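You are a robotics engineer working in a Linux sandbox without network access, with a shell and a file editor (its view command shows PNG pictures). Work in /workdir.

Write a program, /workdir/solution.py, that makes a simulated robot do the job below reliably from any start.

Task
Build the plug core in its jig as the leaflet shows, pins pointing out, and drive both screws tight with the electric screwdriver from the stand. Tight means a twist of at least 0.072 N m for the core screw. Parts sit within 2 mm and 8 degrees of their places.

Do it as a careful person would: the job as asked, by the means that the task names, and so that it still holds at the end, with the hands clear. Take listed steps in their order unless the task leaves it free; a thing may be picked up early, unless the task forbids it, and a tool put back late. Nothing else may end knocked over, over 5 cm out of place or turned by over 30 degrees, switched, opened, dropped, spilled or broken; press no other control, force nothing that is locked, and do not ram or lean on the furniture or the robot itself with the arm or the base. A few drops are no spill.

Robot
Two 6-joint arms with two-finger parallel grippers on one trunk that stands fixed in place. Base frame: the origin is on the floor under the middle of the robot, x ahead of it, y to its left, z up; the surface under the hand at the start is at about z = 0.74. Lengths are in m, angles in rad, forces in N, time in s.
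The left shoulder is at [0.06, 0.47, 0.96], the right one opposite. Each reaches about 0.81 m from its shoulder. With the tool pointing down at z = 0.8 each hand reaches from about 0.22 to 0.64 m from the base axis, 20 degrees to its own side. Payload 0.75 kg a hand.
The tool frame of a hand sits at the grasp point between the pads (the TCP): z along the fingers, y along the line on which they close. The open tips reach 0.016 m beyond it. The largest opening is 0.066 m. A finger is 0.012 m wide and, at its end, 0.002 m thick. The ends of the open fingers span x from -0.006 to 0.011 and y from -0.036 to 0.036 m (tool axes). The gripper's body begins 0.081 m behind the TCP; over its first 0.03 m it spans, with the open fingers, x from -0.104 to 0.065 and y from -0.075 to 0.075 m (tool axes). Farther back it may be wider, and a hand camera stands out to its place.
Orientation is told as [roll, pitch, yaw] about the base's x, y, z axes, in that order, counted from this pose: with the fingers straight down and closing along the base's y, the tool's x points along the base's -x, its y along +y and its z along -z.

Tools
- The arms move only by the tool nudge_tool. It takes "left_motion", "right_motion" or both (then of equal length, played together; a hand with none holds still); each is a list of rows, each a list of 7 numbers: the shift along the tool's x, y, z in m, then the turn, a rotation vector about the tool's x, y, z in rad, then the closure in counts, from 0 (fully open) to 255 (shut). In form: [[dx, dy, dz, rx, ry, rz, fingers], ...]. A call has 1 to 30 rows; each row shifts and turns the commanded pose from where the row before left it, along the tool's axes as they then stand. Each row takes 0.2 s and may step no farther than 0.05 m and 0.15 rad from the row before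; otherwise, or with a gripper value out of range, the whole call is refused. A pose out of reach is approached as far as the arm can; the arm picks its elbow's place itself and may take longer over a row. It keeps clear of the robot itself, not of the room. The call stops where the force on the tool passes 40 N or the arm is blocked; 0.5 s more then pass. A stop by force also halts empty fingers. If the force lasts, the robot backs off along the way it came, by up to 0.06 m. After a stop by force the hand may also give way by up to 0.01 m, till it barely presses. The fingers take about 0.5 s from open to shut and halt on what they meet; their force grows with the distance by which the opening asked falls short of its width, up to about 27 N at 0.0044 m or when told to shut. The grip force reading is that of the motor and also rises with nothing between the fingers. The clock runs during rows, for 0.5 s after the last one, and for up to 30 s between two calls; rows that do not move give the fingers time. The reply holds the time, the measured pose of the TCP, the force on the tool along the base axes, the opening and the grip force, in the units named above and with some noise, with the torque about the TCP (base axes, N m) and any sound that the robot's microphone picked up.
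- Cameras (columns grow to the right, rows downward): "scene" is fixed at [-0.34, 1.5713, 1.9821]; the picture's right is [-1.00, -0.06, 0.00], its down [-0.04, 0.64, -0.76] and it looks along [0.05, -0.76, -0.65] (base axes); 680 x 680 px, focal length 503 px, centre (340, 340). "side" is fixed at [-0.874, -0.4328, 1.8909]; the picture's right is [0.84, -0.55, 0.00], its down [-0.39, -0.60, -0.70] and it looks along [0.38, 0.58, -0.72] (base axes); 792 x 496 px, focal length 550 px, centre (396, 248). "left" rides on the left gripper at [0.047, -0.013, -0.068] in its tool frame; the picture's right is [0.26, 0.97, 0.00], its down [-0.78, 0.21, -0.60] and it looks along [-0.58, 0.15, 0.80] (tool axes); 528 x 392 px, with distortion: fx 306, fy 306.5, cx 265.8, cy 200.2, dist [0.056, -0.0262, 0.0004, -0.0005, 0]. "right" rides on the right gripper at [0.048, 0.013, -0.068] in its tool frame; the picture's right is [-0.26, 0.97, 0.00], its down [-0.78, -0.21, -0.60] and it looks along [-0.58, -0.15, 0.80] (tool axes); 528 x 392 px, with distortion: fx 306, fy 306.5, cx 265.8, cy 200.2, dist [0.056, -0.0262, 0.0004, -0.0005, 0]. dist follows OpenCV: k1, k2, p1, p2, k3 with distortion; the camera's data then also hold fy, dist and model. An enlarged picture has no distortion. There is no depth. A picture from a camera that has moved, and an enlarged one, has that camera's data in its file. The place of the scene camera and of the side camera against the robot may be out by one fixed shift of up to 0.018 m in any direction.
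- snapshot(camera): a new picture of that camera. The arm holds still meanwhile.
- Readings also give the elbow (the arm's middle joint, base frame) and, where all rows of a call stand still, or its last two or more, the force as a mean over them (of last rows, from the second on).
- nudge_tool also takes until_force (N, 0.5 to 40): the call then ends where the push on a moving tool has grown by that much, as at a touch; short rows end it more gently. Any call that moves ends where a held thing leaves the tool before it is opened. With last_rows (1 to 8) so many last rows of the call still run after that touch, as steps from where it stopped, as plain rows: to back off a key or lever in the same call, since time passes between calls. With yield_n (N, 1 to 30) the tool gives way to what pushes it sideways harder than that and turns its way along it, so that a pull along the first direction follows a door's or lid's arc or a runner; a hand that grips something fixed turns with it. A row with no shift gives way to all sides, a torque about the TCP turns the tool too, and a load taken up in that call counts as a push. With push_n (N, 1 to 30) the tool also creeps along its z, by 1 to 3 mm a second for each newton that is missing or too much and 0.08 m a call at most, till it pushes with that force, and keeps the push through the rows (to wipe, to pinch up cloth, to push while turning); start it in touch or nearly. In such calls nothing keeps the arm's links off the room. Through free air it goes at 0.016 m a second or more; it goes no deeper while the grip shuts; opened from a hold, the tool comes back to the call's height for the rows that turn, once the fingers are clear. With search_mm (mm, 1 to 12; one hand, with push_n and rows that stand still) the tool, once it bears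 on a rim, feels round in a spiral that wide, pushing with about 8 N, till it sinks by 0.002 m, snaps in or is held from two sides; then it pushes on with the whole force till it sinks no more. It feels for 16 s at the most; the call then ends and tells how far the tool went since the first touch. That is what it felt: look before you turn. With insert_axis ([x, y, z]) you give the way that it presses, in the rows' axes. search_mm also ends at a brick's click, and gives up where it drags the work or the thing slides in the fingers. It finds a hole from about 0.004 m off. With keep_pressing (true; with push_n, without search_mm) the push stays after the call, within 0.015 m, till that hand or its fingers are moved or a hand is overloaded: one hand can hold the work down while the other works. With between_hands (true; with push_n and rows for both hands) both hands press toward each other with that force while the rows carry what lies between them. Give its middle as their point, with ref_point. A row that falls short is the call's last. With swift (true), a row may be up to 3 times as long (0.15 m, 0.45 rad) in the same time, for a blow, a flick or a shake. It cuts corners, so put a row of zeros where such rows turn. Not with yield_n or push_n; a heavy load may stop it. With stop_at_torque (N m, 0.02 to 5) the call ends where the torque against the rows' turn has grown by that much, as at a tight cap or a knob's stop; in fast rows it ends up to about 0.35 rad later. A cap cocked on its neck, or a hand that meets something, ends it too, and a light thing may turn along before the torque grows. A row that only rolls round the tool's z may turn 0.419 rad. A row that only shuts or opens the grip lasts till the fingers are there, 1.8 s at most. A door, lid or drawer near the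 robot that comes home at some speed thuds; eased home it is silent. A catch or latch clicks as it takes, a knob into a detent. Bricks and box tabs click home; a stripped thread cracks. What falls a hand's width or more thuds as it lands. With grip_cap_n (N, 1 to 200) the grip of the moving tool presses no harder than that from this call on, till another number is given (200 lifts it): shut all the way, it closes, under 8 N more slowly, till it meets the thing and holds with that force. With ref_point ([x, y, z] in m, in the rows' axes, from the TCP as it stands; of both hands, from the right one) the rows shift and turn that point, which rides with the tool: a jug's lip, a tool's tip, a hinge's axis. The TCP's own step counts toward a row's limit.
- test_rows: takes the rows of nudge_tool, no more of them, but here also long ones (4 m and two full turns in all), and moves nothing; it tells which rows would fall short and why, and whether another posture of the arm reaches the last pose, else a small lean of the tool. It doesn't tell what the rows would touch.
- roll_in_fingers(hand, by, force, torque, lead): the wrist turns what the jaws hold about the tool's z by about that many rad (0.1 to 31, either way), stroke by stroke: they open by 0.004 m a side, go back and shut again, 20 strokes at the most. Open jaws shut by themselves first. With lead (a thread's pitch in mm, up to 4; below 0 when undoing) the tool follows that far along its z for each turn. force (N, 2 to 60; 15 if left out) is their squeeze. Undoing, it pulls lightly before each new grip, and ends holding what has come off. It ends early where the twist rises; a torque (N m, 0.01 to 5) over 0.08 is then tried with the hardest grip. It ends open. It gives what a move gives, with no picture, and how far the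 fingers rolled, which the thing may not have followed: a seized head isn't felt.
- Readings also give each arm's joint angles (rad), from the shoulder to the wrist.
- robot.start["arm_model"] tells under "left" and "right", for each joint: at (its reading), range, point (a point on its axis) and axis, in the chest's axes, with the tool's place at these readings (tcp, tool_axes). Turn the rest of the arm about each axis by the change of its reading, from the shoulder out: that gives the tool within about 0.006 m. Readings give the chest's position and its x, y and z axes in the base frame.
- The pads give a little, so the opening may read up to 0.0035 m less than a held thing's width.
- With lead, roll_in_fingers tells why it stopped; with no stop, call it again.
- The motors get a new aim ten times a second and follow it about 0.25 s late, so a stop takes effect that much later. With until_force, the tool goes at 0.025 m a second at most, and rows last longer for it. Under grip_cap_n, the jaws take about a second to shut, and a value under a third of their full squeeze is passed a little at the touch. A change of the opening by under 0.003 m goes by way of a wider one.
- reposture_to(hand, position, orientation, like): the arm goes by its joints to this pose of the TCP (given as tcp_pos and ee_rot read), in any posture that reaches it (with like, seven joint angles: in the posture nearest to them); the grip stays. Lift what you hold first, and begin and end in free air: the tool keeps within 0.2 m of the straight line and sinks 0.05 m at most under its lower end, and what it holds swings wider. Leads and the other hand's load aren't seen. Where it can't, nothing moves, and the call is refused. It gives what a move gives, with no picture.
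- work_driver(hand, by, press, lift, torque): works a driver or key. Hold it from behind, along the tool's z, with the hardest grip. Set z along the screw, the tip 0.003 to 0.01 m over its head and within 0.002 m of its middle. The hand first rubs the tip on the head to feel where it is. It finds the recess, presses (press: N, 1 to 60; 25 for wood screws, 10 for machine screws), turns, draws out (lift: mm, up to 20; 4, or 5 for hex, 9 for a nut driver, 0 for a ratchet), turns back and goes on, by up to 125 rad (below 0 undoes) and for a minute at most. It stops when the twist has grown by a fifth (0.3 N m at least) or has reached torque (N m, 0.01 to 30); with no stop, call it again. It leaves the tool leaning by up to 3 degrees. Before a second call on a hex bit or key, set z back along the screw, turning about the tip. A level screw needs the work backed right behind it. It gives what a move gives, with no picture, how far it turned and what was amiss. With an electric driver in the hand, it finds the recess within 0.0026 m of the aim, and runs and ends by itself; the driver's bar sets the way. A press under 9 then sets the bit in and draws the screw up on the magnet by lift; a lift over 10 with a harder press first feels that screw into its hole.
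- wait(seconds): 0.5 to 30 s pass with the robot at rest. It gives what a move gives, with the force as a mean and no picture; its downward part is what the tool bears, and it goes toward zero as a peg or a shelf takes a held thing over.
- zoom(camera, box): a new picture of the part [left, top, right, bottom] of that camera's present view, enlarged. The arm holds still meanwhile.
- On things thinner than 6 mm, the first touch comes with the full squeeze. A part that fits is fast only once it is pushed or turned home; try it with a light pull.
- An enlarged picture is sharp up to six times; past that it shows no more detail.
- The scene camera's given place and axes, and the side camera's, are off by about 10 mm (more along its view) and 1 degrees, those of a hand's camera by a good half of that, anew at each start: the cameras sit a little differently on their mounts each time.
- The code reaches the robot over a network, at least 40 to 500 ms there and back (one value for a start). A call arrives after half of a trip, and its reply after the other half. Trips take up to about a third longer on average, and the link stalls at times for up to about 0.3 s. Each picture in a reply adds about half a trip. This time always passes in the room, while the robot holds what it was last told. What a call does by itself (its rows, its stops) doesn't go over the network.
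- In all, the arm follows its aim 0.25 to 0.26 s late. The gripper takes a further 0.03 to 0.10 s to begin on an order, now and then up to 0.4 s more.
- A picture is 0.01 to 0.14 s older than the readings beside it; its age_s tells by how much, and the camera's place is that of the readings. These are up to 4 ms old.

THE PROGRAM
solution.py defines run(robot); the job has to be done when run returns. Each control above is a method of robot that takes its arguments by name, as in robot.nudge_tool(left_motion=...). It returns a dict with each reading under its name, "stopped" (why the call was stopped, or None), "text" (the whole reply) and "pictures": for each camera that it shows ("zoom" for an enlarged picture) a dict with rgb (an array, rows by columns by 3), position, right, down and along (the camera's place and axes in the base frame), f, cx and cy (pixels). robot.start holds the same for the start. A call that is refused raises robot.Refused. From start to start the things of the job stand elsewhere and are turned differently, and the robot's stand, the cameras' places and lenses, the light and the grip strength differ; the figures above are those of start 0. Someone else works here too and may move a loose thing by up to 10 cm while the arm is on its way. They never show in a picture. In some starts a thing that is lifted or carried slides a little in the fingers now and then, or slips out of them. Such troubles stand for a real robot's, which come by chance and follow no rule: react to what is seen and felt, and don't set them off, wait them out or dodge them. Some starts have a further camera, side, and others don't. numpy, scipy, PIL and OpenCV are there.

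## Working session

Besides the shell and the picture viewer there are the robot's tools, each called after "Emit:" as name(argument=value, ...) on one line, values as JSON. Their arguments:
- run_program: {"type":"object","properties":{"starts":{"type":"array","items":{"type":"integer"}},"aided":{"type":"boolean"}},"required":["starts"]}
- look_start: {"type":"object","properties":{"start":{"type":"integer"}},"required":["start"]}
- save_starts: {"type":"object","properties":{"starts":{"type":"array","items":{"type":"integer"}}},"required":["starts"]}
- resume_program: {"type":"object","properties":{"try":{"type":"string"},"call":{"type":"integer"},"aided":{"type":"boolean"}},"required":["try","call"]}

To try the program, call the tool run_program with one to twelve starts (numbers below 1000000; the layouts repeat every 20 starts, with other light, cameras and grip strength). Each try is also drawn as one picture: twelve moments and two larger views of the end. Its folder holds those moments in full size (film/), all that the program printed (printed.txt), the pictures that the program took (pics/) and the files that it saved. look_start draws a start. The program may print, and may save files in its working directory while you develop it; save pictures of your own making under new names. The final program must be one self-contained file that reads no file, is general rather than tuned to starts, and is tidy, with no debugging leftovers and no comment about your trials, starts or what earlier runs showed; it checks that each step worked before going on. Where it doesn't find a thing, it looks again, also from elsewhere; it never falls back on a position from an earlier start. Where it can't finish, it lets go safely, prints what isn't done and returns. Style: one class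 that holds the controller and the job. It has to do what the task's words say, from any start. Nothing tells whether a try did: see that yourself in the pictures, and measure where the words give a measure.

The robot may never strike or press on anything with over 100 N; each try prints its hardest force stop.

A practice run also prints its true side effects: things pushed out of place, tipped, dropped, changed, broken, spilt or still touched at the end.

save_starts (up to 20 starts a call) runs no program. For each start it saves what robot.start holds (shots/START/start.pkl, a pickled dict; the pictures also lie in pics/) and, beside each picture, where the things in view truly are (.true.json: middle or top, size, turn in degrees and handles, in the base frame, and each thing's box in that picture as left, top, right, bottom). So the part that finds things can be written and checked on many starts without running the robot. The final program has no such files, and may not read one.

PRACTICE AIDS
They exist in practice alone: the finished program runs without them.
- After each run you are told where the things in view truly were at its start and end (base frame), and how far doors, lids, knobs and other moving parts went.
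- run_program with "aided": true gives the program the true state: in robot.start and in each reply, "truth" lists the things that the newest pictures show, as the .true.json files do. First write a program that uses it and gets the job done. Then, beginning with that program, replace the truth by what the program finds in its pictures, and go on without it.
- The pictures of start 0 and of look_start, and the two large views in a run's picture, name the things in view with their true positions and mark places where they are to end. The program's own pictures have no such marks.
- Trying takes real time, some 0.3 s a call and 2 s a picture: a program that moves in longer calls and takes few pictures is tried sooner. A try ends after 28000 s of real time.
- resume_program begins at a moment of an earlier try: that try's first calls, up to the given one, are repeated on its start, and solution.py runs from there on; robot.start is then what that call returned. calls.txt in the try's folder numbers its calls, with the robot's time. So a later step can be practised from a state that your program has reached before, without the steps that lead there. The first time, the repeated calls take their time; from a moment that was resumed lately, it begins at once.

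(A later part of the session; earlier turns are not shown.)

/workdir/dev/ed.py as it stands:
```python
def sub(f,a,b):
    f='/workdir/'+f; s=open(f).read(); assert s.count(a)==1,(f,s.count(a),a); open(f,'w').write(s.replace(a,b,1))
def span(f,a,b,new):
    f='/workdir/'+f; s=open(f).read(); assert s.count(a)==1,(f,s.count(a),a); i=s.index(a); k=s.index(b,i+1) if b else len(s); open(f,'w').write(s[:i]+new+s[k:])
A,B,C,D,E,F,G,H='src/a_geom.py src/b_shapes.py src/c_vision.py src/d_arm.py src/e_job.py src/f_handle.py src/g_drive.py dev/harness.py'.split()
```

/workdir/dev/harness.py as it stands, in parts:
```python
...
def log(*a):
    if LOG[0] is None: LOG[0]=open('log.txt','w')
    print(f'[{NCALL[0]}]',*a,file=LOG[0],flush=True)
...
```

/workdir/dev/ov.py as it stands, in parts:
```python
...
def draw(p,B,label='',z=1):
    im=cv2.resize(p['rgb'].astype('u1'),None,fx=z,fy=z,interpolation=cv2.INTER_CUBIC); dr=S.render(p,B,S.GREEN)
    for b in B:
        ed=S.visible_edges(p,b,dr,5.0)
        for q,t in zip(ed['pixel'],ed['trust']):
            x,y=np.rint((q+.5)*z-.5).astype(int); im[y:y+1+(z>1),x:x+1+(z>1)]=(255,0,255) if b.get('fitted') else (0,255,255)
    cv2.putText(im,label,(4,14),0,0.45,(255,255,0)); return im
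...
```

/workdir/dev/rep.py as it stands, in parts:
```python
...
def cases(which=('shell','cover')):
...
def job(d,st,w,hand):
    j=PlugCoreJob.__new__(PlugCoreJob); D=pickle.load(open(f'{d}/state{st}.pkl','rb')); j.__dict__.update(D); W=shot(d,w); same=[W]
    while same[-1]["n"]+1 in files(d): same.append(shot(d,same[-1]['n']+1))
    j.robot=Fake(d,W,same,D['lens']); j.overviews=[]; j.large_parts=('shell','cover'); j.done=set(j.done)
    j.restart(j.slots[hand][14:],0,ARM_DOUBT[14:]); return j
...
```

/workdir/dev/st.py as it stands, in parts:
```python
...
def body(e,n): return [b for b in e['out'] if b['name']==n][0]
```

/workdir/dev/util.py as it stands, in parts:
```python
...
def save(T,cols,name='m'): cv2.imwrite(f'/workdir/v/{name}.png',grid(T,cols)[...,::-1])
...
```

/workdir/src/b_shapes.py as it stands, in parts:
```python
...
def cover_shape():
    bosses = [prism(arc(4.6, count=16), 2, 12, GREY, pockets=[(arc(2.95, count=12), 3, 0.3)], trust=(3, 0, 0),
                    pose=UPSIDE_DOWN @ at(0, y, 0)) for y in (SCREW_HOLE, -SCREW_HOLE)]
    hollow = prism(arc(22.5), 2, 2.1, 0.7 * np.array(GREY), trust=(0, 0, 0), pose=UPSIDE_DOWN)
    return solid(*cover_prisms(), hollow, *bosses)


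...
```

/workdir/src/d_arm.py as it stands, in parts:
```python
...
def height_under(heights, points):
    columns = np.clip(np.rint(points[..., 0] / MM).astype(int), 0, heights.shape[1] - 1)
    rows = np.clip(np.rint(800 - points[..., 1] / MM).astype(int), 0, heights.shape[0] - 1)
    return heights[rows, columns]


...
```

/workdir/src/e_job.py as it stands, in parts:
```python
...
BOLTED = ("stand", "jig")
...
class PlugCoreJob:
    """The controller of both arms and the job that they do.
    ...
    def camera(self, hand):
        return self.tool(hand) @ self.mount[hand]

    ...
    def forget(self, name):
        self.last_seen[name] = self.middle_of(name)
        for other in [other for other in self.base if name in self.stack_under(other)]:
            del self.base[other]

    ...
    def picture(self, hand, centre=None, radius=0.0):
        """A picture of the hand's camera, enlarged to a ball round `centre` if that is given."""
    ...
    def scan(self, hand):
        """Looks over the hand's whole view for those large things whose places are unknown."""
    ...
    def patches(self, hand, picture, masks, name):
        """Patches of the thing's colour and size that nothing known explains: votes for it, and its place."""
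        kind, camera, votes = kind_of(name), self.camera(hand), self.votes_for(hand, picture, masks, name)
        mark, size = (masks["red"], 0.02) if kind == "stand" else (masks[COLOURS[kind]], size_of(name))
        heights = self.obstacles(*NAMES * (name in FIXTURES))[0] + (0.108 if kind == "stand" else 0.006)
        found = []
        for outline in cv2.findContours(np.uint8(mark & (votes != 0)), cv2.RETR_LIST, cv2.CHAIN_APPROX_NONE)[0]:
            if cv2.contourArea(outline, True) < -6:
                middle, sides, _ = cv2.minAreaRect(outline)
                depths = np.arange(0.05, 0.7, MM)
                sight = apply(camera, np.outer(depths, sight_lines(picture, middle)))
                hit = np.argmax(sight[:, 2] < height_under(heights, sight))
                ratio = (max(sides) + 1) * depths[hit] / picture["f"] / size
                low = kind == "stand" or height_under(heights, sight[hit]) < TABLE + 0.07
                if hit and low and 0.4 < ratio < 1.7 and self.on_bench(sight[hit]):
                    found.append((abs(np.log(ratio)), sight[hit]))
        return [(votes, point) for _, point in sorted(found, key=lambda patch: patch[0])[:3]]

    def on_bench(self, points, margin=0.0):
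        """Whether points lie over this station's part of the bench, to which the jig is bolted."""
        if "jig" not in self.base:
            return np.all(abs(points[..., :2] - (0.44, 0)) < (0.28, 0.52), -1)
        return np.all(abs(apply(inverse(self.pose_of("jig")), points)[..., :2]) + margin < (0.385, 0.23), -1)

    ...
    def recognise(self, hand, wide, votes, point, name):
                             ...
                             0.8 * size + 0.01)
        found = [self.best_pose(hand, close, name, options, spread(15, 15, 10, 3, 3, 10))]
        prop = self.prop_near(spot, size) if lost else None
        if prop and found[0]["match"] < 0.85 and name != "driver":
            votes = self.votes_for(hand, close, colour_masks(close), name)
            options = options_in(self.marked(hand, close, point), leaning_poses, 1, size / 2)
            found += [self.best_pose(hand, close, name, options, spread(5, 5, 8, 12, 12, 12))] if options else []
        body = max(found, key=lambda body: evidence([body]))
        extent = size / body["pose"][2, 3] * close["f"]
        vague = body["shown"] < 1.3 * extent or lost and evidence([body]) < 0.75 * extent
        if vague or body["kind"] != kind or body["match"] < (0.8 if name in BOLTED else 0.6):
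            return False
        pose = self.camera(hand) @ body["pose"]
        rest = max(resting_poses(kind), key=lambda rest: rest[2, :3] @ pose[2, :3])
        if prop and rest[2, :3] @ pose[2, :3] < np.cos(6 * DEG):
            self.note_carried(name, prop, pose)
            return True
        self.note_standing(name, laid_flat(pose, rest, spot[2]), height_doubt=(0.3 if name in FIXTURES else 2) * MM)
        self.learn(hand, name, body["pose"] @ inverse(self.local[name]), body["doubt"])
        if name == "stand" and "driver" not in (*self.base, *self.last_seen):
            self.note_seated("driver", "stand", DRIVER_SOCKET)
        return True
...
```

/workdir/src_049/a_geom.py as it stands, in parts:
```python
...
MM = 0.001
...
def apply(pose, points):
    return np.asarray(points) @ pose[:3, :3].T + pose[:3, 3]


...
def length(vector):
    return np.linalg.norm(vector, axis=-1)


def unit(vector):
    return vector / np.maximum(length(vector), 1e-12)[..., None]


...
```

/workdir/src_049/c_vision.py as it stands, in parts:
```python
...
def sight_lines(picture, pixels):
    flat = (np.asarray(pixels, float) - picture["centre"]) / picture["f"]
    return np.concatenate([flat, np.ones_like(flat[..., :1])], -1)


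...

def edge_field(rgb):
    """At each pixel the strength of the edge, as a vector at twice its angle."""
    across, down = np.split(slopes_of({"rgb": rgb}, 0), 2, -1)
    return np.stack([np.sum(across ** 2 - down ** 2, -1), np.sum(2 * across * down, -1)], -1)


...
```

View /workdir/v/m.png

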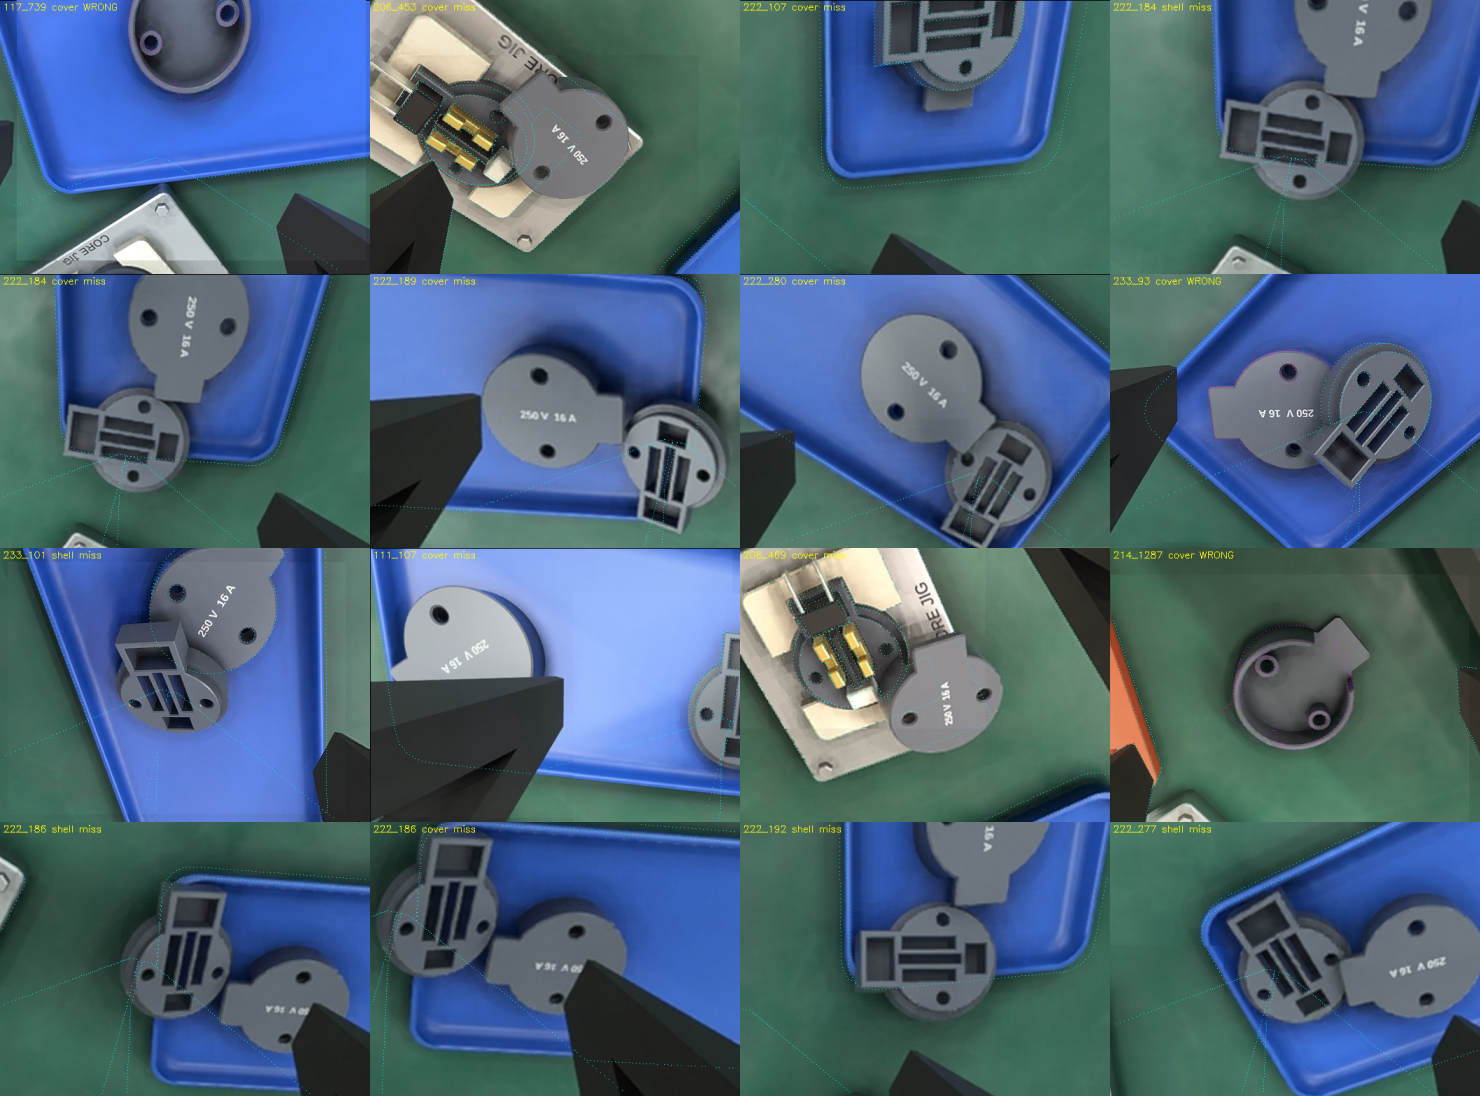

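```bash
cd /workdir/dev; python - <<'E'
from ed import *
span(E,'        for outline in cv2.findContours(np.uint8(mark','        return [(votes, point) for _, point','''        for middle, span in blobs(mark & (votes != 0), kind in ("shell", "cover")):
            depths = np.arange(0.05, 0.7, MM)
            sight = apply(camera, np.outer(depths, sight_lines(picture, middle)))
            floors = height_under(heights, sight)
            hit = np.argmax(sight[:, 2] < floors)
            ratio = span * depths[hit] / picture["f"] / size
            if hit and 0.4 < ratio < 1.7 and self.on_bench(sight[hit]) and floors[hit] < heights.min() + 0.06:
                found.append((abs(np.log(ratio)), sight[hit]))
''')
sub(C,'def edge_field(rgb):','''def blobs(mask, discs):
    """Middle and length of each patch of a mask; discs must be wholly in view, and a long patch may be two of them."""
    for outline in cv2.findContours(np.uint8(mask), cv2.RETR_LIST, cv2.CHAIN_APPROX_NONE)[0]:
        whole = outline.min() > 0 and np.all(outline + 1 < mask.shape[::-1])
        if cv2.contourArea(outline, True) < -6 and (whole or not discs):
            corners = cv2.boxPoints(cv2.minAreaRect(outline))
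            short, long = sorted(corners[[0, 2]] - corners[1], key=length)
            yield corners.mean(0), length(long) + 1
            if discs and length(long) > 1.35 * length(short):
                yield from ((corners.mean(0) + side * (long - unit(long) * length(short)), length(short))
                            for side in (-0.5, 0.5))


def edge_field(rgb):''')
sub(B,'trust=(3, 0, 0)','trust=(1.5, 0, 0)')
sub(E,'''        if vague or body["kind"] != kind or body["match"] < (0.8 if name in BOLTED else 0.6):
            return False
        pose = self.camera(hand) @ body["pose"]
''','''        if vague or body["kind"] != kind or body["match"] < (0.8 if name in BOLTED or pose[2, 2] < -0.5 else 0.6):
            return False
''')
sub(E,'''        extent = size / body["pose"][2, 3] * close["f"]''','''        pose, extent = self.camera(hand) @ body["pose"], size / body["pose"][2, 3] * close["f"]''')
E
cd ..; ./mk full; awk 'length>120{print FILENAME": "FNR}' src/*.py; time bash dev/rep
```

```text
042 111_107 cover miss true tilt 0  6s
049 206_469 cover miss true tilt 15  0s
049 208_1369 cover miss true tilt 180  2s
049 208_437 cover miss true tilt 180  3s
049 214_1287 cover miss true tilt 177  2s
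049 214_616 cover miss true tilt 180  0s
050 222_107 cover miss true tilt 0  0s
050 222_184 cover miss true tilt 0  7s
050 222_184 shell miss true tilt 21  7s
050 222_186 cover miss true tilt 0  0s
050 222_186 shell miss true tilt 21  0s
050 222_192 shell miss true tilt 21  0s
050 222_280 cover miss true tilt 0  10s
050 233_101 shell miss true tilt 26  18s
050 233_131 shell miss true tilt 156  20s
{'ok': 16, 'unseen': 32, 'miss': 9}
{'ok': 18, 'unseen': 34, 'miss': 6}
real	3m0.181s
user	5m24.987s
sys	0m1.700s
```

View /workdir/v/m.png

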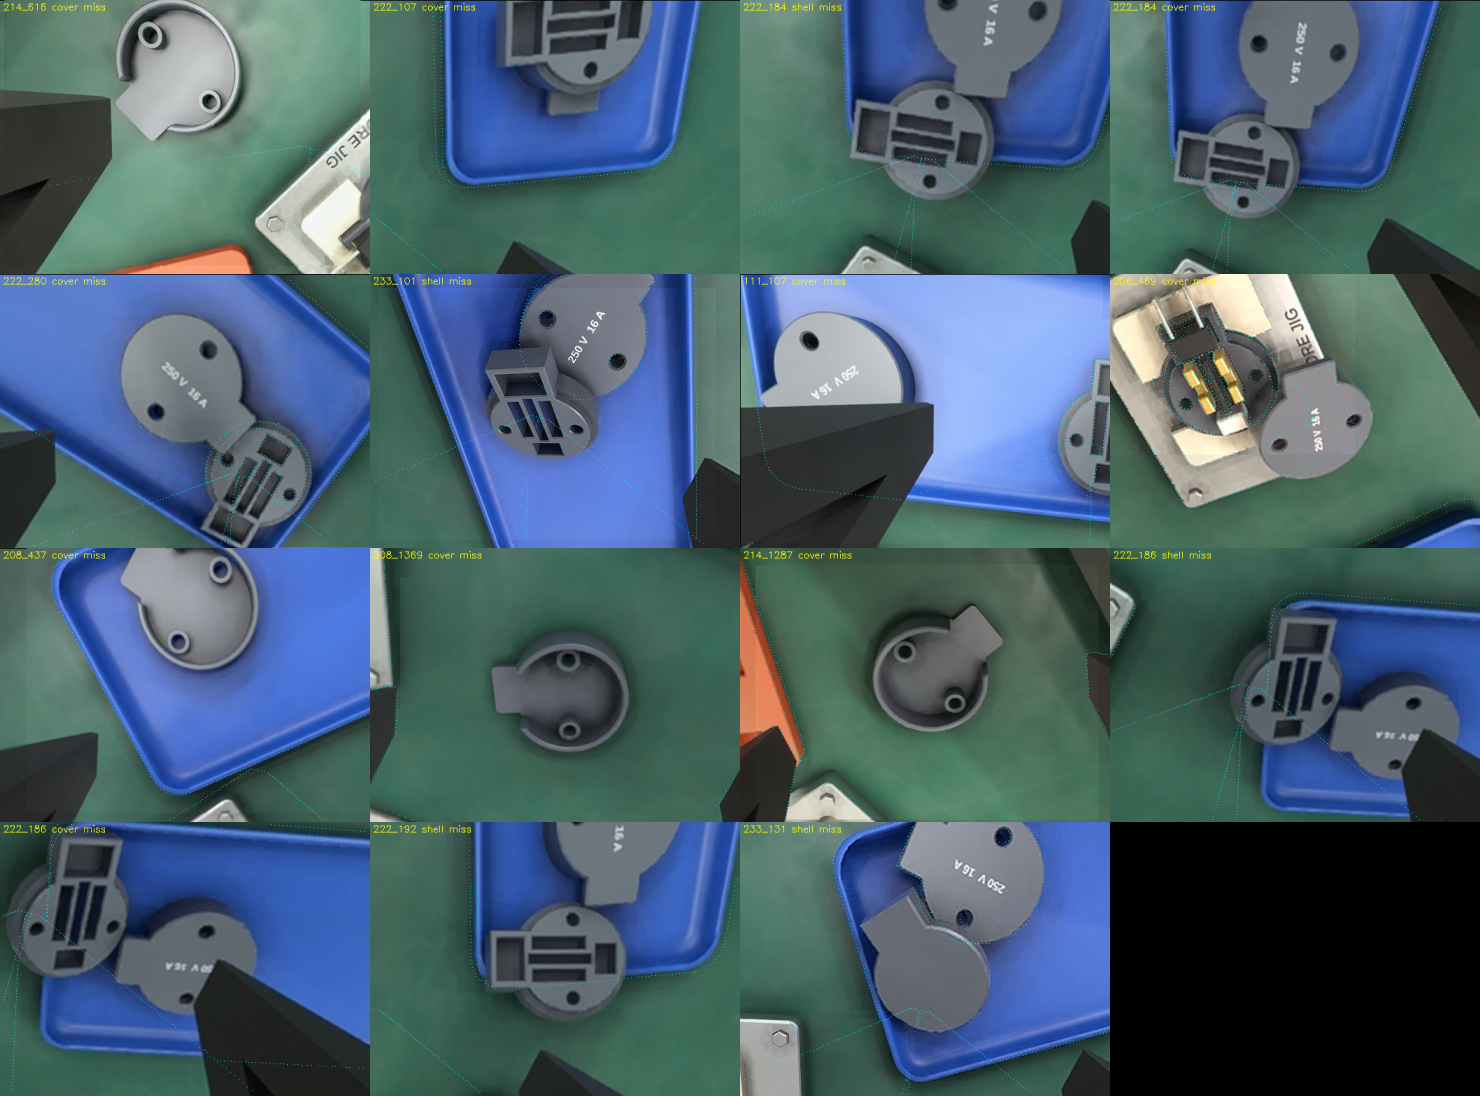

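```bash
cd /workdir; cat > dev/rep2.py <<'E'
import sys; sys.path[:0]=['/workdir/dev']
from rep import *
T=[]; _bp=PlugCoreJob.best_pose
def bp(s,hand,picture,name,options,doubt):
    t=time.process_time(); b=_bp(s,hand,picture,name,options,doubt); C=s.camera(hand)
    def err(kind,pose):
        q=next(q for q in s.truth if q['name']=='core '+kind); P=C@pose; pts=SHAPES[kind]['points']
        return np.r_[(apply(P,(pts.max(0)+pts.min(0))/2)-q['centre'])*1000,np.arccos(np.clip(P[2,2],-1,1))/DEG-(q.get('tilt') or 0),(np.arctan2(P[1,0],P[0,0])/DEG-q['yaw']+180)%360-180].round().astype(int)
    E=[(length(err(k,p)),i,k,err(k,p)) for i,(k,_,p) in enumerate(options) if k==name]
    print('  ',name,len(options),'nearest',min(E,key=lambda e:e[0])[1:] if E else '','->',b['kind'],err(b['kind'],b['pose']),'%.2f/%d %.1fs'%(b['match'],b['shown'],time.process_time()-t))
    T.append(cv2.resize(draw(picture,[b],name),None,fx=.7,fy=.7,interpolation=cv2.INTER_AREA)); return b
PlugCoreJob.best_pose=bp
for d,st,w,hand,held in cases():
    if f"{d.split('start')[1]}_{w}" not in sys.argv: continue
    print(d[-3:],w); j=job(d,st,w,hand)
    for n in ('shell','cover') if held=='shell' else ('cover',):
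        if n in j.base: j.forget(n)
    j.scan(hand); TRACKS.clear()
save(T[:16],4)
E
python dev/rep2.py 208_1369 214_1287 222_280 233_101 233_131
```

```text
208 1369
   cover 32 nearest (20, 'cover', array([ 6,  2, -2,  0,  5])) -> cover [ 3  2  1 -1  0] 0.79/1619 1.2s
214 1287
   cover 32 nearest (24, 'cover', array([  0,   2, -11,   3, 113])) -> cover [  2   2 -11   0 119] 0.71/1628 1.0s
222 280
   shell 32 nearest (9, 'shell', array([ -6,  32,  -9,   0, -80])) -> shell [  -8   28  -25    1 -109] 0.00/0 0.9s
   shell 1 nearest (0, 'shell', array([ 2, -3, 10, 20, -5])) -> shell [ 1 -3 -4  8  0] 0.73/1090 0.1s
   cover 32 nearest (18, 'cover', array([ 2, -3,  0,  0, -6])) -> shell [ -4  47   7 177  76] 0.81/655 1.0s
233 101
   shell 32 nearest (9, 'shell', array([-12, -29, -23, -26, -38])) -> cover [7 1 0 1 0] 0.71/970 1.3s
   shell 32 nearest (8, 'shell', array([ -6, -30,  -2, -26, -38])) -> cover [7 1 0 1 0] 0.74/880 1.5s
   shell 32 nearest (8, 'shell', array([ -9, -29, -12, -26, -38])) -> cover [7 1 0 1 0] 0.75/931 1.4s
   cover 32 nearest (24, 'cover', array([  4,   6, -12,   0,  -7])) -> cover [7 1 0 1 0] 0.72/1034 1.3s
233 131
   shell 32 nearest (9, 'shell', array([-28,  16,  -8,  24,  82])) -> shell [-26  15   9  17 121] 0.45/573 0.8s
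   shell 24 nearest (4, 'shell', array([-30,  16,   4,   4,  20])) -> cover [ 5 -1  4  8  0] 0.70/910 1.0s
   shell 32 nearest (8, 'shell', array([-10,   5, -10,  24, -38])) -> shell [ 18   6  -4  21 173] 0.38/471 0.9s
   shell 24 nearest (1, 'shell', array([ 7,  0,  4,  4, -8])) -> shell [-34  17  -6  23  29] 0.73/658 0.9s
   shell 32 nearest (12, 'shell', array([ -9,   4,  -4,  24, -38])) -> shell [-31  24 -22  23  83] 0.00/0 0.9s
   shell 24 nearest (5, 'shell', array([-33,  17,  -2,   4,  20])) -> shell [-34  17  -4  -1  27] 0.73/788 1.0s
   cover 32 nearest (28, 'cover', array([10, -1,  1,  0, 51])) -> shell [-26  15   9  17 118] 0.44/586 0.9s
   cover 24 nearest (23, 'cover', array([ 1,  0,  8, 20,  6])) -> cover [ 5 -1  4  8  0] 0.71/944 0.9s
```

```bash
cd /workdir && ls && wc -l src/*.py && cat mk && cat dev/ed.py
```

```text
dev
lg
mk
pics
runs
shots
solution.py
src
src_032
src_036
src_047
src_049
start0
v
   183 src/a_geom.py
   139 src/b_shapes.py
   400 src/c_vision.py
   278 src/d_arm.py
   649 src/e_job.py
   518 src/f_handle.py
   230 src/g_drive.py
     2 src/z_run.py
  2399 total
#!/bin/bash
cd /workdir; if [ -n "$1" ]; then cat src/[a-y]_*.py dev/harness.py dev/$1.py > solution.py; else cat src/*.py > solution.py; fi; python -c "import solution"
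def sub(f,a,b):
    f='/workdir/'+f; s=open(f).read(); assert s.count(a)==1,(f,s.count(a),a); open(f,'w').write(s.replace(a,b,1))
def span(f,a,b,new):
    f='/workdir/'+f; s=open(f).read(); assert s.count(a)==1,(f,s.count(a),a); i=s.index(a); k=s.index(b,i+1) if b else len(s); open(f,'w').write(s[:i]+new+s[k:])
A,B,C,D,E,F,G,H='src/a_geom.py src/b_shapes.py src/c_vision.py src/d_arm.py src/e_job.py src/f_handle.py src/g_drive.py dev/harness.py'.split()
```

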